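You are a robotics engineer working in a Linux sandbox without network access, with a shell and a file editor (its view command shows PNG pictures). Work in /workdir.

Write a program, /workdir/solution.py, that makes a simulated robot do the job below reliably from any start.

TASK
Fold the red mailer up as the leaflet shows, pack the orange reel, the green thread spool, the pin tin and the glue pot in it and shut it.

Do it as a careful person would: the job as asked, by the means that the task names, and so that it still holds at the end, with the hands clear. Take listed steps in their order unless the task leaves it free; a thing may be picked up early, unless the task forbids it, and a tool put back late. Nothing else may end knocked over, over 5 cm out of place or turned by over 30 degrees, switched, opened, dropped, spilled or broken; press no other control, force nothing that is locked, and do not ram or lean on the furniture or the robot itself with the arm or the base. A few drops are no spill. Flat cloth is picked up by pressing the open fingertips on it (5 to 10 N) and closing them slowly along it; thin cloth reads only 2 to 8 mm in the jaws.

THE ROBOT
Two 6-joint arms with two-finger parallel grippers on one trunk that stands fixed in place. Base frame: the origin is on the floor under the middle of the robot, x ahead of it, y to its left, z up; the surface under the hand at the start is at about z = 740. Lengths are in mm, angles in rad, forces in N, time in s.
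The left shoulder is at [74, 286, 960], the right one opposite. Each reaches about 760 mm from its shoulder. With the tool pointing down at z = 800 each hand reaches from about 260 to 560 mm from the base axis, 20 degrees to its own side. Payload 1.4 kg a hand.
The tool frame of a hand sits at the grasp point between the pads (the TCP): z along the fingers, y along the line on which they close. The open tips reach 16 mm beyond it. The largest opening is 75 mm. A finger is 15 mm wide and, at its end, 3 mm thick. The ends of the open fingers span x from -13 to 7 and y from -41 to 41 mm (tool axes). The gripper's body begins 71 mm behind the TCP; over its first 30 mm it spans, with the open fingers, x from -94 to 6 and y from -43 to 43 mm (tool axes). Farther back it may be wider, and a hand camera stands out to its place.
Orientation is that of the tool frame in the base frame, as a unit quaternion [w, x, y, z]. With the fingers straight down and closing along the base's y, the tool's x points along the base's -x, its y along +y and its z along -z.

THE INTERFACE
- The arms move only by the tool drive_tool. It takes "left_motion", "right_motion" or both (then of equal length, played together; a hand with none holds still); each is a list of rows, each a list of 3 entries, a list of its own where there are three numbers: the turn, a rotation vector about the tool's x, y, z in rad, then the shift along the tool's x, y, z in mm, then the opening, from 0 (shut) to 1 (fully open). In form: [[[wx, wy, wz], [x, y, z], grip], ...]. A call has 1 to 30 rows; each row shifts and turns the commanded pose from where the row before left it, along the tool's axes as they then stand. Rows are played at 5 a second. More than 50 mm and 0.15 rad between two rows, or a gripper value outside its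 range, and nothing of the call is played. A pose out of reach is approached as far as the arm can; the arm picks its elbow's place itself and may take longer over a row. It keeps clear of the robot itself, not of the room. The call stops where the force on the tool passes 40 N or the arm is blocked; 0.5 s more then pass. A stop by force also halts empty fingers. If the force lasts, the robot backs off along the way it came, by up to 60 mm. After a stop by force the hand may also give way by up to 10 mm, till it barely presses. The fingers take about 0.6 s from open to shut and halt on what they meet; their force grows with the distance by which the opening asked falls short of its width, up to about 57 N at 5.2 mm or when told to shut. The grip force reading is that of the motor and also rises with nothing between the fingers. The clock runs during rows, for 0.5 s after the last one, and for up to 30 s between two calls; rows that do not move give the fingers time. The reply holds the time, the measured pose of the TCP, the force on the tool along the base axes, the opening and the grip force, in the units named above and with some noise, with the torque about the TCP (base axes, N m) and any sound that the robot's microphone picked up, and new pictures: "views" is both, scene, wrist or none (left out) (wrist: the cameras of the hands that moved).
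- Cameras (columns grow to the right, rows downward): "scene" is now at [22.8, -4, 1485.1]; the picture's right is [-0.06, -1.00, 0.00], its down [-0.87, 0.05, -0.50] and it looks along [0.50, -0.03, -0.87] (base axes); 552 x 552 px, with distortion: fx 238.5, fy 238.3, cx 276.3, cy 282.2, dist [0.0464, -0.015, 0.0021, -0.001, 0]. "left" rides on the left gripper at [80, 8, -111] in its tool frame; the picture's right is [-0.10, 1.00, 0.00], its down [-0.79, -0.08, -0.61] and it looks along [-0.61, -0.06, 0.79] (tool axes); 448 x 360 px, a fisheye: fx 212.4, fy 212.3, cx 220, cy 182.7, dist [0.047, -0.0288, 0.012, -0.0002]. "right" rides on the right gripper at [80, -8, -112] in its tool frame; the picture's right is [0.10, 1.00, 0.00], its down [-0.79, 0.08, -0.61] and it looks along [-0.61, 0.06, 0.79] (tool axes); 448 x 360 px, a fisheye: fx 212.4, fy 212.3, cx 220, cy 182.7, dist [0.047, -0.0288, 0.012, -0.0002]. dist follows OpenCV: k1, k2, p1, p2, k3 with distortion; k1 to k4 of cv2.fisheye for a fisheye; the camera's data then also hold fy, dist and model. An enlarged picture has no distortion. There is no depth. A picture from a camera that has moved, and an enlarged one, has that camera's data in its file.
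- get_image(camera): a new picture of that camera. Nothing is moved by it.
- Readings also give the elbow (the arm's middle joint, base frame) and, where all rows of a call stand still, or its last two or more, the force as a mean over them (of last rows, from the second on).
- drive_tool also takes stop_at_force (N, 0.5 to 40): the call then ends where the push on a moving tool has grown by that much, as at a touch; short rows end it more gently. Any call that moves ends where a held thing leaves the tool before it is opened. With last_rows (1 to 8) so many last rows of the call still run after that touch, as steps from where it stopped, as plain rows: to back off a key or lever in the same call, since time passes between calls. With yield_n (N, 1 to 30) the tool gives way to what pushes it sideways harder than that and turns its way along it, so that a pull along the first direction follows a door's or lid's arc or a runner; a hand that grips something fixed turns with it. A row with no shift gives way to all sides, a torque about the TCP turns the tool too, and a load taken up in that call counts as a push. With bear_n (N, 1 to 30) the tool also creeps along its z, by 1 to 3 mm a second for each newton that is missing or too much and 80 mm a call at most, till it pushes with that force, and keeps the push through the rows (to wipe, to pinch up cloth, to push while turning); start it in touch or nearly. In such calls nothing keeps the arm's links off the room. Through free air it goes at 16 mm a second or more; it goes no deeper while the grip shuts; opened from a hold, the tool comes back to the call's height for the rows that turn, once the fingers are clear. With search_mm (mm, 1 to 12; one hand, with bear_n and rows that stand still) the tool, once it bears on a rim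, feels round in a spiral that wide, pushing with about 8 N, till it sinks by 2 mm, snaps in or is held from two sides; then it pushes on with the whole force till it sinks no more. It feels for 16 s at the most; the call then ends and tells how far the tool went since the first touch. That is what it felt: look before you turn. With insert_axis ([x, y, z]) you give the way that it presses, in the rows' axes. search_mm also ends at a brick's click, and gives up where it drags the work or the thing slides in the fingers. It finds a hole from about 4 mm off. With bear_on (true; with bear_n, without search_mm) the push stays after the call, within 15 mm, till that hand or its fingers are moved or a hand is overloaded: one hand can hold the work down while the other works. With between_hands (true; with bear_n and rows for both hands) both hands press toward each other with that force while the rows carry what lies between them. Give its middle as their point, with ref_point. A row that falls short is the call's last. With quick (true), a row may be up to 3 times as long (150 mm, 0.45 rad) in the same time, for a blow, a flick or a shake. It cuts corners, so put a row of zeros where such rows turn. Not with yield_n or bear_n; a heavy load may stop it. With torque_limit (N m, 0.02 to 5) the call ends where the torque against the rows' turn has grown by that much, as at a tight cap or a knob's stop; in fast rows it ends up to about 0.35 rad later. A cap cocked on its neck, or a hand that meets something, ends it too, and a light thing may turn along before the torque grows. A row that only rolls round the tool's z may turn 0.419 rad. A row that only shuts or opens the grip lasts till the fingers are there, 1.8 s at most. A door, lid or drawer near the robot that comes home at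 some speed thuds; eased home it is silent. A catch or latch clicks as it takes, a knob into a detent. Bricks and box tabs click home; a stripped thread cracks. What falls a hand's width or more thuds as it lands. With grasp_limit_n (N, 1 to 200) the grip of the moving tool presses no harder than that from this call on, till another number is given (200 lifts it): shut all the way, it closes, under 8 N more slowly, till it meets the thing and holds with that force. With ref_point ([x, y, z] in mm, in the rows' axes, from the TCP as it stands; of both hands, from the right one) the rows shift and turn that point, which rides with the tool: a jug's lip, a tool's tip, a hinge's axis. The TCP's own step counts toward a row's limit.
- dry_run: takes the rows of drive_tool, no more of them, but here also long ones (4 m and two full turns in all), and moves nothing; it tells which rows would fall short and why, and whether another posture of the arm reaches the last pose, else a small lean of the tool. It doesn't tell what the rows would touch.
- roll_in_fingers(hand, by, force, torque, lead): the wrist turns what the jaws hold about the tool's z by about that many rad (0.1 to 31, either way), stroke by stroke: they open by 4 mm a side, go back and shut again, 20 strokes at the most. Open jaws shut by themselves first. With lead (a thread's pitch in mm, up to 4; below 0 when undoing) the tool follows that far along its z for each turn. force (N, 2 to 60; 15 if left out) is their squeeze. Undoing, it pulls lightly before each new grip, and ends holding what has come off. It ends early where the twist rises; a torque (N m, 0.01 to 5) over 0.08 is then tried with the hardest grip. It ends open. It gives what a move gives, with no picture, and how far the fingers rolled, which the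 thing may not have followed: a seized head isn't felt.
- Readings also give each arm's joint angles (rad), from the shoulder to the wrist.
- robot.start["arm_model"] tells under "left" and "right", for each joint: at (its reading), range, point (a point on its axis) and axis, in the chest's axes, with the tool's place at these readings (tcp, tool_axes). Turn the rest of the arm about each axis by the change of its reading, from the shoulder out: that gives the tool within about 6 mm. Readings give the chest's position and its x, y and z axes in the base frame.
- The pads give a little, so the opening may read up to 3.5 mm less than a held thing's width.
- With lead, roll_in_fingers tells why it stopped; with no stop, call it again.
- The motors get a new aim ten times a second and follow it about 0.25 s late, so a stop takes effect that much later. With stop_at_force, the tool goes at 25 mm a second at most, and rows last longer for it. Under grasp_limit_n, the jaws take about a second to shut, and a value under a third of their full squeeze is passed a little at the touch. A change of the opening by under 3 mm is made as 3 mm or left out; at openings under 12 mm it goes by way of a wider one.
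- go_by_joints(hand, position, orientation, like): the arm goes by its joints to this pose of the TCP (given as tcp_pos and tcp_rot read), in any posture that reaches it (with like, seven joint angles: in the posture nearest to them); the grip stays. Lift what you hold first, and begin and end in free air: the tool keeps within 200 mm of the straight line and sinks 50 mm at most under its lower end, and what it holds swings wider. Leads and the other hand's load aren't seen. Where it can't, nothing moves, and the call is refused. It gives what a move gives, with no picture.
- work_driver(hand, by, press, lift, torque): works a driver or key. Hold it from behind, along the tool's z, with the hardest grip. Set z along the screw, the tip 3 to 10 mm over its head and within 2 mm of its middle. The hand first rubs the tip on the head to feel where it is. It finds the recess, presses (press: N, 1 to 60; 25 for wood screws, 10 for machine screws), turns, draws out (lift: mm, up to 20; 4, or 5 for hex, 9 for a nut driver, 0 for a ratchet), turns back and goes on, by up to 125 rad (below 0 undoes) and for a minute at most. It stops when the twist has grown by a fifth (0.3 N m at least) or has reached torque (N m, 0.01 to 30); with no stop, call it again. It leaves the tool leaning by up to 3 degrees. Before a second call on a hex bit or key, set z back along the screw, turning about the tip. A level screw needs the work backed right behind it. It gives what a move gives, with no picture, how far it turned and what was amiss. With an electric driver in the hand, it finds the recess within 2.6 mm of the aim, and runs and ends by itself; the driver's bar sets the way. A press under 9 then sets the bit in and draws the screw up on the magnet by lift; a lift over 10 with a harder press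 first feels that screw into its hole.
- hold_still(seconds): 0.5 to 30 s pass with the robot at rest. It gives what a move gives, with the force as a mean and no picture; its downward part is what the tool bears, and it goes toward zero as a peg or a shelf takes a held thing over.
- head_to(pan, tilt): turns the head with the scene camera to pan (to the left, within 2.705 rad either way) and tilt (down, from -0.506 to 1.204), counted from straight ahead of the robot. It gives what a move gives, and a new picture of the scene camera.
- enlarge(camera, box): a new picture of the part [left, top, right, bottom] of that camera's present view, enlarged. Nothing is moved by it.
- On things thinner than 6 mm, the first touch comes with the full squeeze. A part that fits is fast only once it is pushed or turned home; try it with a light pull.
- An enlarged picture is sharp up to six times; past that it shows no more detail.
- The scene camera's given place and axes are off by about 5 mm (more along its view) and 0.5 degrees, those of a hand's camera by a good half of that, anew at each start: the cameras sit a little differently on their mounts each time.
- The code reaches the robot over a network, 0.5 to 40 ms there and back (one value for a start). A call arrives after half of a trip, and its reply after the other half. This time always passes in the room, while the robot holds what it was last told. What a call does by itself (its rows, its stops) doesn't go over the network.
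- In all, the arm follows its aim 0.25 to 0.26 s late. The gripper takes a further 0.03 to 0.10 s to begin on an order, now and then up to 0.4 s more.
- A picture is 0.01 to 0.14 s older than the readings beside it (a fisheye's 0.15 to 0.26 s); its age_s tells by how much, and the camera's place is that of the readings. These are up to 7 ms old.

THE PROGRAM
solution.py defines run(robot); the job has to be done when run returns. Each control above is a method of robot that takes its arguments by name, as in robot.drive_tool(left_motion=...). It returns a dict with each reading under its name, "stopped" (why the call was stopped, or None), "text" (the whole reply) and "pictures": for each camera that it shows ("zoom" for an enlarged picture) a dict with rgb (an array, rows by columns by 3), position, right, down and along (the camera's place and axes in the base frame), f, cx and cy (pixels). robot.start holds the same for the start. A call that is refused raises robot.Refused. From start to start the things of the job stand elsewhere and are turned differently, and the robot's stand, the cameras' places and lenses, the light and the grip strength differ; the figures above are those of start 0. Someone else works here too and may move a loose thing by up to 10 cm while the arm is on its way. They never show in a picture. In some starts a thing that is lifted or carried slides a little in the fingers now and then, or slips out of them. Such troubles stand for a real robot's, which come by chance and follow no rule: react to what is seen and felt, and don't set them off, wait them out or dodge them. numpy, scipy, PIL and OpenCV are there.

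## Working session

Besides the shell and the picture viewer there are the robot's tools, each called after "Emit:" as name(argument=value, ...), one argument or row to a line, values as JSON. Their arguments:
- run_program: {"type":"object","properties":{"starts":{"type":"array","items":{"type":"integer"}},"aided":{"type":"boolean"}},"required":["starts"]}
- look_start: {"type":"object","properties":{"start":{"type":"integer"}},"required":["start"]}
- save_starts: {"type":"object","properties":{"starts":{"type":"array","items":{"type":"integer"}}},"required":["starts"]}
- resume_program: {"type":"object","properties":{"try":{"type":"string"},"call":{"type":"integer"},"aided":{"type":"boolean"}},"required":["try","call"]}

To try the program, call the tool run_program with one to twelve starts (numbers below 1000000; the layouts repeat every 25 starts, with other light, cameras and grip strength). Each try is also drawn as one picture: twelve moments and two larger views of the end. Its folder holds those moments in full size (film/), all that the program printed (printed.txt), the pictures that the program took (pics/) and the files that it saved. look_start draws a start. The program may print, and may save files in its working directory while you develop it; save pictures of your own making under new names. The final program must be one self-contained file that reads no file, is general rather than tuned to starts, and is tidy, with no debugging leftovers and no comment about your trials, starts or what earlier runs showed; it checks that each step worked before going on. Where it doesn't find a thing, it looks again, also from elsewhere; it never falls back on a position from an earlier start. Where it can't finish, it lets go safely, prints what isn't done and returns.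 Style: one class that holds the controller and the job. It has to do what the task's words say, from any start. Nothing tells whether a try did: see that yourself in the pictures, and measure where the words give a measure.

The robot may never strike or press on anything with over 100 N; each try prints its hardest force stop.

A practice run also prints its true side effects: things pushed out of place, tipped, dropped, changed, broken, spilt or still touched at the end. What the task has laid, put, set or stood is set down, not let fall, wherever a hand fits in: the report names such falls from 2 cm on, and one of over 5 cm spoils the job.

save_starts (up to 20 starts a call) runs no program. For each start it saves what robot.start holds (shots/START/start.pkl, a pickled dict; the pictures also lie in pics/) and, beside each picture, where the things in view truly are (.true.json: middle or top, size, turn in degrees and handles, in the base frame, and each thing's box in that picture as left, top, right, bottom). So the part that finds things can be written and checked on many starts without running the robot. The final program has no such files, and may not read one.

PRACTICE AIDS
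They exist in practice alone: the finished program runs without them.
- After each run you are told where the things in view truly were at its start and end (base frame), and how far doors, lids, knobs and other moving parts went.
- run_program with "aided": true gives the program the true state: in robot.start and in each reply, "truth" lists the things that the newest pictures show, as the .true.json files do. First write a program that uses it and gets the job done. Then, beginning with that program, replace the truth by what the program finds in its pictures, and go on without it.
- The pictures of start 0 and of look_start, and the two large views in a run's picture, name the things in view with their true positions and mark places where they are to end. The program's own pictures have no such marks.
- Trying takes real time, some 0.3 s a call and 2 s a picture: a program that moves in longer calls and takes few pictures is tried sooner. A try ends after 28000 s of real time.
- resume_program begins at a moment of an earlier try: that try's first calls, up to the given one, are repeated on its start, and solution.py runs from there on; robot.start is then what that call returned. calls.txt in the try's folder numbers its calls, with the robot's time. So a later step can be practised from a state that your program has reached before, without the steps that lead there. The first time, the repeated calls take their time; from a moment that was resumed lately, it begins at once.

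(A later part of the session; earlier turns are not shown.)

```bash
cd /workdir && wc -l src/* && cat mk.sh && cat src/00_head.py src/05_box.py src/10_geom.py
```

```text
   40 src/00_head.py
   61 src/05_box.py
  142 src/10_geom.py
  195 src/20_vis.py
   53 src/25_find.py
  204 src/30_ctrl.py
  193 src/40_see.py
  128 src/50_blank.py
  309 src/60_fold.py
  250 src/70_items.py
   91 src/80_shut.py
   54 src/99_run.py
 1720 total
#!/bin/bash
# ./mk.sh [checkpoint.pkl|-] [extra python line] [experiment.py]: builds solution.py from src/
cd /workdir
cat src/*.py $3 > solution.py
echo "$2" >> solution.py
if [ -n "$1" ] && [ "$1" != - ]; then python3 -c "
import base64,zlib,pickle,sys
b=open('$1','rb').read(); open('solution.py','a').write('\nSTATE=%r\n'%base64.b64encode(zlib.compress(b))); print('resume at call',pickle.loads(b)['calls'])"; fi
python3 -c "import ast;ast.parse(open('/workdir/solution.py').read())"
python3 -m pyflakes solution.py 2>/dev/null | head
"""Fold the red mailer, pack the four things in it and shut it.

Lengths are in mm, forces in N and angles in degrees, but for joint angles (rad).
The box frame lies on the table under the middle of the mailer's floor: y points to the lid, z up.
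"""
import re
from functools import partial
from itertools import takewhile
from types import SimpleNamespace

import cv2
import numpy as np
from scipy.optimize import least_squares
from scipy.spatial.transform import Rotation
import pickle, json  #DBG
np.set_printoptions(precision=1, suppress=True, linewidth=200)  #DBG

TABLE = 740.0
HANDS = ('left', 'right')
SIDE = {'left': 1, 'right': -1}
OTHER = {'left': 'right', 'right': 'left'}
TIP = 16.0
OPEN = 75.0

# The arm: joint ranges, and how its soft joints differ from their commands and their readings.
JOINT_MIN = np.array([-2.583, -1.536, 0.035, -1.536, 0.035, -2.059])
JOINT_MAX = np.array([3.019, 2.059, 3.054, 1.536, 3.107, 2.059])
STIFFNESS = np.array([80.0, 80.0, 80.0, 10.0, 10.0, 10.0])
FRICTION = np.array([4.5, 5.0, 16.0, 21.0, 17.5, 13.5]) / 1000
LOAD_FRICTION = np.array([0.0, 2.3, 0.0, 0.0, 0.0, 0.0]) / 1000
DROOP = np.array([0.0, 3.0, 4.0, -1.0, 0.0, 0.0]) / 1000
BACKLASH = np.radians([0.16, 0.1, 0.05, 0.2, 0.2, 0.23])
FLEX = np.radians([0.0, 0.04, 0.07, 0.05, 0.0, 0.0])
# How far off each calibrated figure may be: joint zeros, the arm's seat (shift, turn), the camera's mount (shift, turn).
ARM_SPREAD = np.r_[np.radians([0.6, 0.8, 0.6, 3, 2.5, 2.5]), [3] * 3, [0.006] * 3, [4] * 3, [0.005] * 3]
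NEUTRAL = np.array([0.0, 0.6, 1.5, 1.04, 1.57, 0.0])
CAMERA = np.array([80.0, 0.0, -111.0])
TRUNK_CORNER = np.array([185.0, 0.0, 875.0])
APEX = np.array([5.0, 39.4, TIP])

CARD = 3.0


def mirrored(half):
    return half + [(-x, y) for x, y in half[::-1] if x]


def blank_panels():
    """The panels of the flat blank, each with its parent, the foot of its hinge and its outline."""
    flap = [(76.5, 225.2), (76.5, 260), (74.1, 269), (67.5, 275.6), (58.5, 278)]
    panels = {'floor': (None, None, mirrored([(93.3, -56.5), (93.3, 56.5)])),
              'front': ('floor', (0, -56.5), mirrored([(0, -104), (7.8, -107), (11, -115), (90, -115), (90, -56.5)])),
              'back': ('floor', (0, 56.5), mirrored([(90, 56.5), (90, 115.8)])),
              'lid': ('back', (0, 115.8), mirrored([(82, 115.8), (82, 225.2)])),
              'flap': ('lid', (0, 225.2), mirrored(flap))}
    ear = [(90, 59), (140, 59), (142.5, 62.5), (142.5, 97), (118, 111.5), (90, 113)]
    wing = [(82, 116), (100, 124), (116, 140), (126, 156), (132, 167), (132, 201), (82, 219)]
    for side in (1, -1):
        for name, parent, hinge, outline in (
                ('front ear', 'front', 89.9, [(x, -y) for x, y in ear[::-1]]),
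                ('back ear', 'back', 89.9, ear),
                ('wing', 'lid', 82, wing),
                ('outer', 'floor', 93.3, [(93.3, -57.7), (152.2, -57.7), (152.2, 57.7), (93.3, 57.7)]),
                ('top', ('outer', side), 152.2, [(152.2, -54), (159, -54), (159, 54), (152.2, 54)]),
                ('inner', ('top', side), 159, [(159, -53.7), (217, -51), (217, 51), (159, 53.7)])):
            panels[name, side] = parent, (side * hinge, 0), [(side * x, y) for x, y in outline[::side]]
    return {name: (parent, hinge, np.array(outline, float)) for name, (parent, hinge, outline) in panels.items()}


PANELS = blank_panels()
FLAT = {name: 0.0 for name in PANELS if name != 'floor'}
EARS = [(ear, side) for ear in ('front ear', 'back ear') for side in (1, -1)]
MIDDLE = np.array([0.0, 57.0, 0.0])

# Notches in the flat blank's outline: where a fingertip sits, and from where it gets there. Two that face each other
# make a cage, in which the blank has to follow the fingertips.
EAR_ROOT, THUMB_CUT = [(-148, -63, 0), (-157, -72, 0)], [(0, -109, 0), (0, -124, 0)]
WING_ROOT, FLAP_ROOT = [(103, 119, 0), (121, 125, 0)], [(83, 227, 0), (91, 236, 0)]
CAGES = [np.array(pair[::order]) * [side, 1, 1] for side in (1, -1) for order in (1, -1) for pair in (
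    (EAR_ROOT, np.negative(EAR_ROOT)), (EAR_ROOT, WING_ROOT), (EAR_ROOT, FLAP_ROOT), (THUMB_CUT, WING_ROOT),
    (np.multiply(WING_ROOT, [-1, 1, 1]), WING_ROOT))]

# The poses (x, y, yaw) in which the mailer is worked on.
LID_RIGHT, LID_AWAY = np.array([400.0, 30.0, 180.0]), np.array([410.0, 0.0, -90.0])

# Places (x, y toward the hand's side, height) and leans (heading toward that side, tilt) to calibrate from.
VIEWPOINTS = [(360, 200, 150, 0, 0), (400, 240, 90, -90, 18), (330, 150, 100, -40, 30), (440, 130, 90, 0, 22),
              (300, 70, 110, -90, 5), (390, 110, 80, -90, 38), (290, 240, 90, 20, 12), (380, 60, 130, -50, 15)]


# What is to be packed, in this order. Each has a size, and a least and a most warmth, yellowness and lightness.
# The hand holds it with this tilt and its tips that far past the middle, lowers it into the box at entry (out, ahead)
# and sets it down at spot; then it is shoved sideways till it is stowed that far out.
ITEMS = [dict(name='pin tin', size=(56, 38, 17), least=(-1, -1.5, -1.5), most=(-0.12, -0.33, 1),
              tilt=33, past=17, entry=(8, -24), spot=(16, -24), stowed=43),
         dict(name='orange reel', size=(54, 54, 16), least=(0.13, 0.08, -1.2), most=(0.8, 1.5, 1),
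              tilt=44, past=5, entry=(16, 20), spot=(-14, 26), stowed=-44),
         dict(name='glue pot', size=(44, 44, 26), least=(-0.2, -0.32, -0.7), most=(0.06, -0.075, 2),
              tilt=44, past=5, entry=(-20, 22), spot=(-20, 29), stowed=-48),
         dict(name='green thread spool', size=(34, 34, 26), least=(-1.5, -0.12, -1.6), most=(-0.2, 0.6, 1),
              tilt=33, past=4, entry=(21, -14), spot=(21, -14), stowed=21)]

def turn(vector):
    """Rotation matrix of a rotation vector (rad)."""
    return cv2.Rodrigues(np.asarray(vector, float))[0]


def spin(degrees):
    return turn([0, 0, np.radians(degrees)])


def between(first, second):
    """Rotation vector that takes one frame to another, in the first one's axes."""
    return Rotation.from_matrix(first.T @ second).as_rotvec()


def wrap(degrees):
    return (degrees + 180) % 360 - 180


def pointing(heading, tilt, roll=0.0):
    """Tool frame whose fingers point down, lean by tilt toward heading and are rolled about themselves."""
    return spin(heading) @ turn([0, -np.radians(tilt), 0]) @ np.diag([-1.0, 1.0, -1.0]) @ spin(roll)


def chain(hand, q):
    """TCP, tool frame, and a point and the axis of each joint."""
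    side = SIDE[hand]
    frame = turn([0, 0, -side * q[0]])
    across = frame[:, 1]
    points = [np.array([60.0, 300.0 * side, 960.0])]
    points.append(points[0] + 20 * frame[:, 0])
    for pitch, link in ((q[1], [0, 0, 264]), (q[2] - np.pi / 2, [245, 0, 60]), (q[3], [74, 0, 0])):
        frame = frame @ turn([0, pitch, 0])
        points.append(points[-1] + frame @ link)
    points.append(points[-1])
    swing = side * frame[:, 2]
    frame = frame @ turn([0, 0, side * (q[4] - np.pi / 2)]) @ turn([-side * q[5], 0, 0])
    tool = np.column_stack([-frame[:, 2], frame[:, 1], frame[:, 0]])
    axes = np.array([[0, 0, -side], across, across, across, swing, -side * tool[:, 2]])
    return points[-1] + tool @ [44, 0, 166.3], tool, np.array(points), axes


def joints_for(hand, tcp, tool):
    """Joint angles for a tool pose, and by how much (rad) they keep within their ranges."""
    side = SIDE[hand]
    wrist = tcp - tool @ [44, 0, 166.3] - [60, 300 * side, 960]
    azimuth = np.arctan2(wrist[1], wrist[0])
    local = turn([0, 0, -azimuth]) @ tool
    pitch = np.arctan2(-local[2, 2], local[0, 2])
    swing = np.arcsin(np.clip(local[1, 2], -1, 1))
    across = (turn([0, pitch, 0]) @ turn([0, 0, swing])).T @ local[:, 1]
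    out = np.hypot(wrist[0], wrist[1]) - 20 - 74 * np.cos(pitch)
    up = wrist[2] + 74 * np.sin(pitch)
    upper, fore, span = 264.0, np.hypot(245, 60), np.hypot(out, up)
    cosine = (span ** 2 - upper ** 2 - fore ** 2) / (2 * upper * fore)
    bend = np.arccos(np.clip(cosine, -1, 1))
    shoulder = np.arctan2(out, up) - np.arctan2(fore * np.sin(bend), upper + fore * np.cos(bend))
    elbow = bend + np.arctan2(60, 245)
    q = np.array([-side * azimuth, shoulder, elbow, pitch - shoulder - elbow + np.pi / 2,
                  np.pi / 2 + side * swing, -side * np.arctan2(across[2], across[1])])
    off_trunk = (tcp + tool @ CAMERA - TRUNK_CORNER)[[0, 2]].max()
    margin = min((q - JOINT_MIN).min(), (JOINT_MAX - q).min(), 2 * (0.95 - cosine), off_trunk / 200)
    return np.clip(q, JOINT_MIN + 0.01, JOINT_MAX - 0.01), margin


def torques(hand, q, push=np.zeros(3)):
    """Joint torques (N m) of the arm's own weight, and of a push of the fingertips."""
    tcp, tool, points, axes = chain(hand, q)
    masses = (((points[1] + points[2]) / 2, 1.4, 2), ((points[2] + points[3]) / 2, 1.0, 3),
              (points[4], 0.85, 4), (tcp + tool @ [-44, 0, -90], 0.7, 6))
    weight = np.zeros(6)
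    for centre, mass, carriers in masses:
        weight[:carriers] += (np.cross(centre - points, [0, 0, -9.81 * mass]) * axes).sum(1)[:carriers]
    return weight / 1000, (np.cross(tcp + TIP * tool[:, 2] - points, push) * axes).sum(1) / 1000


def arm_model(hand, figures):
    """How an arm truly differs from its readings. The readings are about right at the neutral posture."""
    seat, shoulder = turn(figures[9:12]), np.array([60.0, 300.0 * SIDE[hand], 960.0])
    neutral = seat @ (chain(hand, NEUTRAL + figures[:6] + FLEX * torques(hand, NEUTRAL)[0])[0] - shoulder)
    return SimpleNamespace(zero=figures[:6], seat=seat, mount_shift=figures[12:15], mount_turn=turn(figures[15:]),
                           shift=chain(hand, NEUTRAL)[0] + figures[6:9] - neutral - seat @ shoulder)


def true_pose(hand, model, q, way, weight):
    """TCP and tool frame for read joint angles, after the joints last moved the given way."""
    tcp, tool = chain(hand, q + model.zero + FLEX * weight - BACKLASH * way)[:2]
    return model.seat @ tcp + model.shift, model.seat @ tool


def on_hand(view, pose, model):
    """A hand camera's view, with the camera where it truly sits in the tool frame."""
    tcp, tool = pose
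    return placed(view, tool.T @ (view.place - tcp) + model.mount_shift, model.mount_turn @ tool.T @ view.axes)


def stop(point, tool, opening=OPEN, push=(0, 0, 0), finger=0):
    """A waypoint: the place of the tips' middle (finger 0) or of the inner edge of one tip (+1, -1)."""
    return SimpleNamespace(point=np.asarray(point, float), tool=tool, opening=float(opening),
                           push=np.asarray(push, float), finger=finger)


def tcp_of(goal):
    return goal.point - goal.tool @ [0, goal.finger * goal.opening / 2, TIP]


def blend(first, second, share):
    start = tcp_of(first) + first.tool @ [0, second.finger * first.opening / 2, TIP]
    return stop(start + share * (second.point - start), first.tool @ turn(share * between(first.tool, second.tool)),
                first.opening + share * (second.opening - first.opening),
                first.push + share * (second.push - first.push), second.finger)


def panel_frames(pose, folds):
    """For each panel, the turn and shift that take it from the flat blank to its place in the base frame."""
    frames = {'floor': (spin(pose[2]), np.array([pose[0], pose[1], TABLE]))}
    for name, (parent, hinge, _) in PANELS.items():
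        if parent:
            fold = turn(np.radians(folds[name]) * np.sign([hinge[1], -hinge[0], 0]))
            axes, origin = frames[parent]
            pivot = np.array([*hinge, CARD / 2])
            frames[name] = axes @ fold, origin + axes @ (pivot - fold @ pivot)
    return frames



def on_table(pose, points):
    """Points of the box frame in the base frame, for a pose (x, y, yaw) of the mailer."""
    return np.asarray(points) @ spin(pose[2]).T + [pose[0], pose[1], TABLE]


def off_by(pose, target, tolerance):
    """Whether a pose differs from a target by more than the tolerance in x, y or yaw."""
    return np.abs(np.r_[target[:2] - pose[:2], wrap(target[2] - pose[2])] / tolerance).max() > 1


def slide_way(pose, target):
    """Poses, in small steps, that take the flat blank to a target, turning it about its middle."""
    first, last, turned = on_table(pose, MIDDLE), on_table(target, MIDDLE), wrap(target[2] - pose[2])
    shares = np.linspace(0, 1, 2 + int(max(np.linalg.norm(last - first) / 25, abs(turned) / 8)))
    return [np.r_[(first + share * (last - first) - spin(yaw) @ MIDDLE)[:2], yaw]
            for share, yaw in zip(shares, pose[2] + shares * turned)]
```

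```bash
cd /workdir && cat src/30_ctrl.py
```

```text
class Setback(Exception):
    """A step did not go as planned."""


class MailerPacker:
    """Controller for the two soft arms, and the job itself."""

    def __init__(self, robot):
        self.robot = robot
        self.calls = 0  #DBG
        self.truth = {}  #DBG
        self.logfile = open('log.txt', 'w')  #DBG
        self.arms = {hand: SimpleNamespace(model=arm_model(hand, np.zeros(18)), way=np.zeros(6), adrift=True)
                     for hand in HANDS}
        self.heard = ''
        self.load = None
        self.read(robot.start)
        for hand, arm in self.arms.items():
            arm.command = arm.read
            self.take_over(hand)
        self.pose = np.zeros(3)
        self.folds = dict(FLAT)
        self.head_error = np.zeros(6)
        self.head = None
        self.items = [SimpleNamespace(**item, place=None, yaw=0.0, hand=None) for item in ITEMS]

    # ---------------------------------------------------------------- talking to the robot

    def log(self, *words):  #DBG
        print(f'#{self.calls}', *words, file=self.logfile, flush=True)  #DBG

    def read(self, reply):
        self.reply = reply
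        for hand, arm in self.arms.items():
            if hand + '_tcp_pos' in reply:
                w, x, y, z = reply[hand + '_tcp_rot']
                arm.read = np.array(reply[hand + '_tcp_pos']), Rotation.from_quat([x, y, z, w]).as_matrix()
                arm.q = np.delete(reply[hand + '_joint angles'], 2)
                arm.force = np.array(reply[hand + '_contact_force'])
                arm.width = reply[hand + '_opening']
        for t in reply.get('truth') or []: self.truth[t['name']] = t  #DBG
        extra = [l for l in reply['text'].split('\n') if l.strip() and not l.startswith(('left_', 'right_', 'chest', 'head pan', 'clock', 'left joints allow', 'right joints allow', 'stops so far'))]  #DBG
        if self.calls and (extra or reply.get('stopped')) and 'left_tcp_pos' in reply and 'cx and cy' not in reply['text']: self.log('!!', ' | '.join(extra)[:170])  #DBG
        return reply

    def call(self, name, **arguments):
        self.calls += 1  #DBG
        try:
            return self.read(getattr(self.robot, name)(**arguments))
        except self.robot.Refused as refusal:
            for hand in HANDS:
                self.cast_off(hand)
            raise Setback(str(refusal)) from refusal

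    def true_pose(self, hand):
        arm = self.arms[hand]
        return true_pose(hand, arm.model, arm.q, arm.way, torques(hand, arm.q)[0])

    def fingertip(self, hand, finger=0):
        tcp, tool = self.true_pose(hand)
        return tcp + tool @ [0, finger * self.arms[hand].width / 2, TIP]

    def take_over(self, hand):
        """Plan on from where the arm is read to be."""
        arm = self.arms[hand]
        arm.goal = stop(self.fingertip(hand), self.true_pose(hand)[1], arm.width if arm.width > 3 else 0)
        arm.turning_point = self.posture(hand, arm.goal)[0]

    def cast_off(self, hand):
        """Note that the robot no longer has the command that was reckoned for this hand."""
        self.arms[hand].command, self.arms[hand].adrift = self.arms[hand].read, True
        self.take_over(hand)

    # ---------------------------------------------------------------- moving

    def posture(self, hand, goal):
        """True joint angles at a goal, and by how much they keep within their ranges."""
        model = self.arms[hand].model
        return joints_for(hand, model.seat.T @ (tcp_of(goal) - model.shift), model.seat.T @ goal.tool)

    def command_for(self, hand, goal):
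        """The pose to command so that the tool truly gets to the goal and pushes as the goal asks."""
        arm = self.arms[hand]
        q, margin = self.posture(hand, goal)
        self.worst = min(getattr(self, 'worst', 1), margin)  #DBG
        moved = np.abs(q - arm.turning_point) > 0.002
        arm.way = np.where(moved, np.sign(q - arm.turning_point), arm.way)
        arm.turning_point = np.where(moved, q, arm.turning_point)
        weight, load = torques(hand, q, goal.push)
        tcp, tool = chain(hand, q + load / STIFFNESS)[:2]
        load /= max(1, np.linalg.norm(tcp - tcp_of(goal)) / 115, np.linalg.norm(between(tool, goal.tool)) / 0.4)
        lag = (BACKLASH + FRICTION + LOAD_FRICTION * np.abs(weight - load)) * arm.way
        q = q - arm.model.zero - DROOP + lag + load / STIFFNESS - FLEX * (weight - load)
        arm.asked = np.clip(q, JOINT_MIN + 0.01, JOINT_MAX - 0.01)
        return chain(hand, arm.asked)[:2]

    def rows_for(self, paths):
        """Rows that take each hand through its goals, and for each row the number of its goal."""
        rows, numbers = {hand: [] for hand in paths}, []
        for number, goals in enumerate(zip(*paths.values())):
            aims = {hand: self.command_for(hand, goal) for hand, goal in zip(paths, goals)}
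            parts = 1 + int(max(max(np.linalg.norm(aim[0] - self.arms[hand].command[0]) / 49,
                                    np.linalg.norm(between(self.arms[hand].command[1], aim[1])) / 0.148)
                                for hand, aim in aims.items()))
            numbers += [number] * parts
            for hand, goal in zip(paths, goals):
                arm = self.arms[hand]
                (place, tool), aim = arm.command, aims[hand]
                twist, shift = between(tool, aim[1]) / parts, (aim[0] - place) / parts
                for _ in range(parts):
                    rows[hand].append([twist.tolist(), (tool.T @ shift).tolist(), goal.opening / OPEN])
                    tool = tool @ turn(twist)
                arm.command, arm.goal = aim, goal
        return rows, numbers

    def play(self, paths, rest=1, **options):
        """Send each hand through its goals, one row a goal. Card that slips from between the fingers is no mishap."""
        self.worst = 1  #DBG
        rows, numbers = self.rows_for(paths)
        if self.worst < 0: self.log('!! margin', list(paths), round(self.worst, 2))  #DBG
        for hand_rows in rows.values():
            hand_rows += [[[0.0] * 3, [0.0] * 3, hand_rows[-1][2]]] * rest
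        for first in range(0, len(hand_rows), 30):
            reply = self.call('drive_tool', **{hand + '_motion': rows[hand][first:first + 30] for hand in rows},
                              **options)
            self.heard += reply['text']
            shortfall = max(map(float, re.findall(r'short by ([\d.]+) mm', reply['text'])), default=-1)
            if reply['stopped'] or shortfall > 8:
                break
            for hand in paths:
                self.arms[hand].adrift |= shortfall >= 0
        else:
            return
        idle = {hand: arm.goal for hand, arm in self.arms.items()}
        for hand in HANDS if reply['stopped'] else paths:
            self.cast_off(hand)
        if self.load or 'left the tool' not in (reply['stopped'] or ''):
            raise Setback(reply['stopped'] or 'a hand fell short of its way')
        row = first + int(re.search(r'stopped in row (\d+)', reply['text']).group(1))
        number = numbers[min(row, len(numbers) - 1)]
        self.move(4, rest=0, **{**idle, **{hand: path[number] for hand, path in paths.items()}})
        self.play({hand: path[number:] for hand, path in paths.items()}, rest, **options)

    def move(self, step=20.0, rest=1, **ways):
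        """Move hands in straight lines through waypoints, in step with each other; step is in mm a row."""
        ways = {hand: [self.arms[hand].goal] + (way if isinstance(way, list) else [way])
                for hand, way in ways.items()}
        paths = {hand: [] for hand in ways}
        for index in range(1, max(map(len, ways.values()))):
            legs = {hand: (way[min(index - 1, len(way) - 1)], way[min(index, len(way) - 1)])
                    for hand, way in ways.items()}
            length = max(max(np.linalg.norm(blend(first, second, 0).point - second.point),
                             120 * np.linalg.norm(between(first.tool, second.tool)),
                             2.5 * np.linalg.norm(second.push - first.push),
                             0.5 * abs(second.opening - first.opening)) for first, second in legs.values())
            count = max(1, int(np.ceil(length / step)))
            for hand, leg in legs.items():
                paths[hand] += [blend(*leg, (row + 1) / count) for row in range(count)]
        self.play(paths, rest)

    def swing(self, rest=1, **goals):
        """Move hands to goals along straight lines in joint space; for free air."""
        ends = {hand: [self.posture(hand, goal)[0] for goal in (self.arms[hand].goal, goals[hand])] for hand in goals}
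        count = 1 + int(max(np.abs((last - first) * [13, 13, 13, 9, 9, 8]).max() for first, last in ends.values()))
        paths = {hand: [] for hand in goals}
        for hand, (first, last) in ends.items():
            model = self.arms[hand].model
            for row in range(1, count):
                tcp, tool = chain(hand, first + (last - first) * row / count)[:2]
                paths[hand].append(stop(model.seat @ (tcp + TIP * tool[:, 2]) + model.shift, model.seat @ tool,
                                        goals[hand].opening))
            paths[hand].append(goals[hand])
        self.play(paths, rest)
        for hand in goals:
            if self.arms[hand].adrift:
                self.anchor(hand, goals[hand])

    def follow(self, hand, goals, step=5.0, limit=40.0):
        """Move a hand through goals against a resistance, aiming further each time by what it fell short."""
        lead = np.zeros(3)
        for goal in goals:
            self.move(step, **{hand: self.altered(goal, lead, push=goal.push)})
            short = goal.point - self.fingertip(hand, goal.finger)
            if getattr(self, 'verbose', 0): self.log('  follow', spin(self.pose[2]).T @ -short, 'lead', spin(self.pose[2]).T @ lead, self.told())  #DBG
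            lead = lead + 0.5 * short
            lead /= max(1, np.linalg.norm(lead) / limit)

    def grip(self, hand, opening, **options):
        """Open or close the jaws while the arm stands still."""
        arm = self.arms[hand]
        arm.goal = stop(tcp_of(arm.goal) + TIP * arm.goal.tool[:, 2], arm.goal.tool, opening, arm.goal.push)
        self.heard += self.call('drive_tool', **{hand + '_motion': [[[0.0] * 3, [0.0] * 3, opening / OPEN]] * 2},
                                **options)['text']

    def anchor(self, hand, goal):
        """Tie the reckoned command to the robot's own again, at a goal in free air."""
        arm = self.arms[hand]
        arm.command, arm.goal, arm.adrift = self.command_for(hand, goal), goal, False
        x, y, z, w = Rotation.from_matrix(arm.command[1]).as_quat().tolist()
        self.call('go_by_joints', hand=hand, position=arm.command[0].tolist(), orientation=[w, x, y, z])

    def parked(self, hand):
        return stop([290, 520 * SIDE[hand], TABLE + 190], pointing(45 * SIDE[hand], 0))
```

```bash
cd /workdir && cat src/40_see.py src/50_blank.py
```

```text
    # ---------------------------------------------------------------- seeing

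    def at(self, point):
        """A point of the box frame in the base frame."""
        return on_table(self.pose, point)

    def overview(self):
        self.head = camera(self.call('get_image', camera='scene')['pictures']['scene'])
        return colours(nudged(self.head, self.head_error))

    def close_up(self, points, margin=20):
        """An enlarged picture from the head that takes in these points."""
        pixels = project(nudged(self.head, self.head_error), points)
        half = min(np.ptp(pixels, axis=0).max() / 2 + margin, 270)
        middle = np.clip((pixels.min(0) + pixels.max(0)) / 2, half, len(self.head.rgb) - half)
        box = [int(value) for value in (*(middle - half), *(middle + half))]
        picture = self.call('enlarge', camera='scene', box=box)['pictures']['zoom']
        return colours(nudged(camera(picture), self.head_error))

    def find_mailer(self):
        """Find the mailer anywhere on the table."""
        view = self.overview()
        grid = table_grid((480, 0), (420, 700), 4, CARD)
        _, labels, stats, _ = cv2.connectedComponentsWithStats(laid_on(grid, view, view.card))
        if stats[1:, cv2.CC_STAT_AREA].max(initial=0) < 800:
            raise Setback('the mailer is not to be seen')
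        middle = grid[labels == 1 + stats[1:, cv2.CC_STAT_AREA].argmax()].mean(0)
        poses = [np.r_[(middle - spin(yaw) @ MIDDLE)[:2], yaw] for yaw in range(-180, 180, 3)]
        self.pose = max(poses, key=lambda pose: (silhouette(view, pose, self.folds) * (view.card - 0.5)).sum())

    def align_head(self):
        """Correct the head camera so that its last picture shows the flat blank where it is known to lie."""
        change, count, share = fit_rim(lambda trial: (nudged(self.view, trial), self.pose, FLAT),
                                       np.array([8, 8, 8, 0.01, 0.01, 0.01]), (20, 10, 6, 4, 3))
        self.head_error = self.head_error + change
        self.log('head', self.head_error[:3], np.degrees(self.head_error[3:]), count, round(share, 2))  #DBG
        if count < 120 or share < 0.85:
            raise Setback('the blank does not show clearly from the head')

    def fit_mailer(self, view, loose):
        """Fit the mailer's pose, and the folds of the loose panels within their given ranges, to a view.

        Tells which share of the mailer the view then belies.
        """
        evidence = cv2.resize(view.card.astype('f4') - view.bare, None, fx=0.25, fy=0.25, interpolation=cv2.INTER_AREA)
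        ranges = np.array([50, 50, 25, *loose.values()], float)

        def state(change):
            folds = {**self.folds, **{name: self.folds[name] + part for name, part in zip(loose, change[3:])}}
            return self.pose + change[:3], folds

        def overlap(change):
            return (silhouette(view, *state(change), 0.25) * evidence).sum() - 10 * ((change / ranges) ** 2).sum()

        rough = np.zeros(len(ranges))
        for size in (1.0, 1.0, 0.4, 0.4, 0.15):
            for step in np.diag(ranges) * size / 5:
                rough = max((rough + count * step for count in range(-5, 6)), key=overlap)
        fine, count, share = fit_rim(lambda change: (view, *state(rough + change)), ranges / 5, (10, 6, 4, 3))
        self.pose, self.folds = state(rough + fine)
        self.pose[2] = wrap(self.pose[2])
        self.view = view
        mask = silhouette(view, self.pose, self.folds) > 0
        belied = (view.bare[mask].sum() + 1) / ((view.card | view.bare)[mask].sum() + 1)
        self.log('survey', self.pose, {k: round(float(self.folds[k])) for k in loose}, count, round(share, 2), round(belied, 3), self.told(loose))  #DBG
        return belied

    def survey(self, loose=None):
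        """Look where the mailer is now and how far the loose panels are folded; search for it if it is gone."""
        for look in range(4):
            before = self.pose
            belied = self.fit_mailer(self.close_up(np.vstack(corners(self.pose, self.folds)), 30), loose or {})
            if belied < 0.3 and not off_by(self.pose, before, (30, 30, 12)):
                return
            if belied >= 0.3 and look < 3:
                self.find_mailer()
        raise Setback('the mailer cannot be made out')

    def gauge(self, name, least, most):
        """Measure one fold in the last view of the mailer."""
        self.folds[name], pale = fold_angle(self.view, self.pose, self.folds, name, np.arange(least, most, 1.5))
        self.log('gauge', name, self.folds[name], round(pale, 2))  #DBG
        return self.folds[name]

    def make_sure(self, tolerance=(9, 9, 4)):
        """Make sure that the mailer still lies where the hands are heading for."""
        before = self.pose
        self.survey()
        if off_by(self.pose, before, tolerance):
            raise Setback('the mailer has moved')

    def told(self, names=()):  #DBG
        m = self.truth.get('red mailer')  #DBG
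        return '' if not m else f"| true {m['centre'][:2]} {m['yaw']} t{m['tilt']} " + ' '.join(f"{''.join(w[0] + ('' if w[0] not in 'fl' else w[1]) for w in t['name'].split()[2:])}={t['now']:.0f}" for t in self.reply.get('truth') or [] if 'now' in t and abs(t['now']) > 1.5 and not any(w in t['name'] for w in getattr(self, 'mute', ())))  #DBG

    # ---------------------------------------------------------------- calibrating

    def viewpoint(self, hand, place, heading, tilt):
        """A goal at this place and lean, rolled so that the hand's camera sees the blank."""
        def merit(goal):
            sight = self.at([0, 50, 0]) - goal.point - goal.tool @ [80, 0, -127]
            return goal.tool @ [-0.45, 0, 0.89] @ sight / np.linalg.norm(sight) - 9 * (self.posture(hand, goal)[1] < 0.2)

        return max((stop(place, pointing(heading, tilt, roll)) for roll in range(-180, 180, 10)), key=merit)

    def hand_view(self, hand, picture=None):
        """A picture from a hand, with its camera where it truly is."""
        arm = self.arms[hand]
        view = on_hand(camera(picture or self.call('get_image', camera=hand)['pictures'][hand]), arm.read, arm.model)
        tcp, tool = self.true_pose(hand)
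        return colours(placed(view, tcp + tool @ view.place, tool @ view.axes))

    def sight_fingertips(self, hand):
        """The rays along which the hand's camera sees its open fingertips, in the tool frame as it is given."""
        picture = self.call('enlarge', camera=hand, box=[140, 110, 300, 240])['pictures']['zoom']
        view = on_hand(camera(picture), self.arms[hand].read, arm_model(hand, np.zeros(18)))
        apexes = [find_apex(view, project(view, APEX * [1, finger, 1])) for finger in (1, -1)]
        if all(apex is not None for apex in apexes):
            return view.place, ray(view, apexes) / np.linalg.norm(ray(view, apexes), axis=1, keepdims=True)

    def sight_blank(self, hand):
        """Where the hand's camera is, going by the blank in its picture."""
        arm = self.arms[hand]
        picture = self.call('get_image', camera=hand)['pictures'][hand]
        view = self.hand_view(hand, picture)
        change, count, share = fit_rim(lambda trial: (nudged(view, trial), self.pose, FLAT),
                                       np.array([15, 15, 15, 0.1, 0.1, 0.1]), (36, 26, 16, 10, 6, 4, 3))
        if share < 0.95 or count < 120: self.log('sight', hand, change[:3], np.degrees(change[3:]), count, round(share, 2))  #DBG
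        if count > 80 and share > 0.85:
            seen = nudged(view, change)
            return SimpleNamespace(q=arm.q, way=arm.way, weight=torques(hand, arm.q)[0], read=arm.read,
                                   given=camera(picture), place=seen.place, axes=seen.axes)

    def fit_arms(self, sights, tips):
        """Fit both arms, their cameras' mounts and the blank's pose to what the hands have seen."""
        spread = np.r_[ARM_SPREAD, ARM_SPREAD, 8, 8, 0.7]
        pivot = self.at([0, 0, 0])

        def misfit(figures):
            parts, blank = [figures / spread], spin(figures[38])
            for hand, own in zip(HANDS, np.split(figures[:36], 2)):
                model = arm_model(hand, own)
                for place, rays in tips[hand]:
                    offsets = APEX * [[1, 1, 1], [1, -1, 1]] - place - model.mount_shift
                    parts.append(np.cross(offsets, rays @ model.mount_turn.T).ravel() / 0.25)
                for sight in sights[hand]:
                    tcp, tool = true_pose(hand, model, sight.q, sight.way, sight.weight)
                    mount = on_hand(sight.given, sight.read, model)
                    seen_tool = blank @ sight.axes @ mount.axes.T
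                    seen_tcp = pivot + blank @ (sight.place - pivot) + [*figures[36:38], 0] - seen_tool @ mount.place
                    parts += [seen_tcp - tcp, 200 * between(tool, seen_tool)]
            return np.concatenate(parts)

        result = least_squares(misfit, np.zeros(39), loss='soft_l1', f_scale=2, x_scale=spread, max_nfev=12)
        for hand, own in zip(HANDS, np.split(result.x[:36], 2)):
            self.arms[hand].model = arm_model(hand, own)
            self.take_over(hand)
        self.figures = result.x  #DBG
        return result.x[36:], np.sqrt(np.mean(result.fun[39:] ** 2))

    def calibrate(self):
        """Find the flat blank, and learn the errors of both arms and of all cameras from pictures of it."""
        self.call('head_to', pan=0, tilt=1.0)
        self.stand_back()
        self.find_mailer()
        self.survey()
        self.align_head()
        sights, tips = {hand: [] for hand in HANDS}, {hand: [] for hand in HANDS}
        for hand in HANDS:
            side, earlier = SIDE[hand], []
            for index, (x, y, z, heading, tilt) in enumerate(VIEWPOINTS):
                place = [x, side * y + 0.5 * self.pose[1], TABLE + z]
                self.swing(rest=2, **{hand: self.viewpoint(hand, place, side * heading, tilt)})
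                sights[hand] += filter(None, [self.sight_blank(hand)])
                for seen in [] if tips[hand] else filter(None, [self.sight_fingertips(hand)]):
                    tips[hand] = [tip for other in earlier if np.abs(seen[1] - other[1]).max() < 0.004
                                  for tip in (seen, other)]
                    earlier.append(seen)
                if index in (0, 2) and sights[hand]:
                    self.fit_arms(sights, tips)
            self.swing(**{hand: self.parked(hand)})
        if min(map(len, sights.values())) < 5 or not all(tips.values()):
            raise Setback('the hands see too little of the blank')
        before = self.pose
        self.make_sure((1.5, 1.5, 1))
        correction, error = self.fit_arms(sights, tips)
        self.pose = before + correction
        for k in (0, 18): self.log('arm', np.degrees(self.figures[k:k + 6]), self.figures[k + 6:k + 9], np.degrees(self.figures[k + 9:k + 12]), self.figures[k + 12:k + 15])  #DBG
        self.log('calibrated', self.pose, 'error', round(error, 2))  #DBG
        self.align_head()
        if error > 2:
            raise Setback('the pictures from the hands do not agree')

    # ---------------------------------------------------------------- placing the hands

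    def reaching(self, hand, point, least_tilt, **options):
        """A waypoint with the hand leaning away from its shoulder, no more than its reach calls for."""
        heading = np.degrees(np.arctan2(point[1] - 300 * SIDE[hand], point[0] - 60))
        for tilt in range(least_tilt, 56, 2):
            goal = stop(point, pointing(heading, tilt), **options)
            if self.posture(hand, goal)[1] > 0.1:
                break
        return goal

    @staticmethod
    def altered(goal, shift=(0, 0, 0), **changes):
        return stop(**{**vars(goal), 'point': goal.point + shift, 'push': (0, 0, 0), **changes})

    def drawn_back(self, goal, by):
        return self.altered(goal, [0, 0, 25] - by * goal.tool[:, 2])

    def land(self, over=100, check=True, **goals):
        """Bring hands down on their goals, fingers first, gently, and let them push as the goals ask."""
        self.swing(rest=0, **{hand: self.drawn_back(goal, over) for hand, goal in goals.items()})
        self.move(15, rest=0, **{hand: self.altered(goal, (0, 0, 12)) for hand, goal in goals.items()})
        if check:
            self.make_sure()
        self.move(4, **{hand: [self.altered(goal), goal] for hand, goal in goals.items()})

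    def rise(self, *hands, by=100):
        """Ease off and draw hands back, up and out of the work."""
        self.move(10, rest=0, **{hand: self.altered(self.arms[hand].goal, (0, 0, 6)) for hand in hands})
        self.move(22, rest=0, **{hand: self.drawn_back(self.arms[hand].goal, by) for hand in hands})

    def stand_back(self, *hands):
        self.swing(**{hand: self.parked(hand) for hand in hands or HANDS})

    def aside(self, hand, goal):
        """A waypoint level with a goal, but out at the hand's own side of the mailer."""
        return self.altered(goal, (0, SIDE[hand] * max(0, 230 + SIDE[hand] * (self.pose[1] - goal.point[1])), 0))

    def withdraw(self, hand):
        """Take a hand out of the box and stand back with it."""
        self.rise(hand, by=80)
        self.move(rest=0, **{hand: self.aside(hand, self.arms[hand].goal)})
        self.stand_back(hand)

    def retreat(self):
        """After a setback: set down what is held, let go and stand back with both hands."""
        for hand in HANDS * 3:
            arm = self.arms[hand]
            try:
                if self.load and self.load.hand == hand:
                    self.put_back()
                if np.linalg.norm(self.fingertip(hand) - self.parked(hand).point) > 30:
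                    if arm.width > 1:
                        self.grip(hand, min(arm.width + 25, OPEN))
                    self.withdraw(hand)
            except Setback:
                self.log('!! in retreat')  #DBG
                continue

    def where(self, hand, tag=''):  #DBG
        a = self.arms[hand]; B = spin(self.pose[2]).T; p = self.fingertip(hand, a.goal.finger)  #DBG
        self.log(tag, hand[0], B @ (p - self.at([0, 0, 0])), 'e', B @ (p - a.goal.point), 'F', B @ a.force, 'w', a.width, *(['dq', np.round(1000 * (a.q - a.asked)).astype(int)] if np.linalg.norm(p - a.goal.point) > 9 else []))  #DBG

    def checkpoint(self, name):  #DBG
        state = {k: v for k, v in vars(self).items() if k not in ('robot', 'logfile', 'view', 'reply', 'trace')}  #DBG
        state['head'] = SimpleNamespace(**{**vars(self.head), 'rgb': np.zeros((len(self.head.rgb), 1, 1), 'u1')})  #DBG
        pickle.dump(state, open(f'ck_{name}.pkl', 'wb'))  #DBG

    def restore(self):  #DBG
        import base64, zlib  #DBG
        vars(self).update(pickle.loads(zlib.decompress(base64.b64decode(STATE)))); self.read(self.robot.start); [setattr(a, 'adrift', False) for a in self.arms.values() if not hasattr(a, 'adrift')]  #DBG

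    def peek(self, tag=''):  #DBG
        self.close_up(np.vstack(corners(self.pose, self.folds)), 10); self.log(tag, self.told())  #DBG

    # ---------------------------------------------------------------- sliding the flat blank

    def rub(self, press=3.0, **ways):
        """Slide fingertips over the table through goals, aiming further each time by what they fell short."""
        leads = {hand: np.zeros(3) for hand in ways}
        for goals in zip(*ways.values()):
            aims = {}
            for hand, goal in zip(ways, goals):
                way = (goal.point - self.fingertip(hand, goal.finger)) * [1, 1, 0]
                aims[hand] = self.altered(goal, leads[hand], push=0.8 * press * way / (np.linalg.norm(way) + 3) - [0, 0, press])
            self.move(10, **aims)
            for hand, goal in zip(ways, goals):
                lead = leads[hand] + 0.6 * (goal.point - self.fingertip(hand, goal.finger)) * [1, 1, 0]
                leads[hand] = lead / max(1, np.linalg.norm(lead) / 30)

    def caging(self, cage, poses):
        """The hands' waypoints in a cage's notches, for as many of the blank's poses as suit the arms, and their ease."""
        ways, ease = {hand: [] for hand in HANDS}, 1.0
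        for pose in poses:
            goals = [self.reaching(hand, on_table(pose, notch[0]), 10, opening=0) for hand, notch in zip(HANDS, cage)]
            margin = min(min(self.posture(hand, goal)[1], -goal.tool[2, 2] - 0.7,
                             (goal.point[0] - self.table_edge) / 250) for hand, goal in zip(HANDS, goals))
            if margin < 0.1 or goals[0].point[1] - goals[1].point[1] < 165:
                break
            ease = min(ease, margin, (goals[0].point[1] - goals[1].point[1]) / 1000)
            for hand, goal in zip(HANDS, goals):
                ways[hand].append(goal)
        return ways, ease

    def slide_blank(self):
        """Slide and turn the flat blank to where it is creased, in strokes, caged between a fingertip of each hand."""
        for _ in range(6):
            self.survey()
            if not off_by(self.pose, LID_RIGHT, (14, 20, 5)):
                return
            poses = slide_way(self.pose, LID_RIGHT)
            ways, ease, cage = max(((*self.caging(cage, poses), cage) for cage in CAGES),
                                   key=lambda plan: len(plan[0]['left']) + plan[1])
            count = len(ways['left'])
            self.log('cage', cage[:, 0, :2].tolist(), count, len(poses), ease, poses[count - 1])  #DBG
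            if count < 2:
                break
            self.land(**{hand: self.altered(ways[hand][0], spin(poses[0][2]) @ (notch[1] - notch[0]), push=(0, 0, -3))
                         for hand, notch in zip(HANDS, cage)})
            self.rub(**{hand: way + 2 * way[-1:] for hand, way in ways.items()})
            self.pose = poses[count - 1]
            self.peek()  #DBG
            self.move(6, rest=0, **{hand: self.altered(ways[hand][-1], spin(self.pose[2]) @ (notch[1] - notch[0]))
                                    for hand, notch in zip(HANDS, cage)})
            self.rise(*HANDS)
            self.stand_back()
        raise Setback('the blank does not come into place')
```

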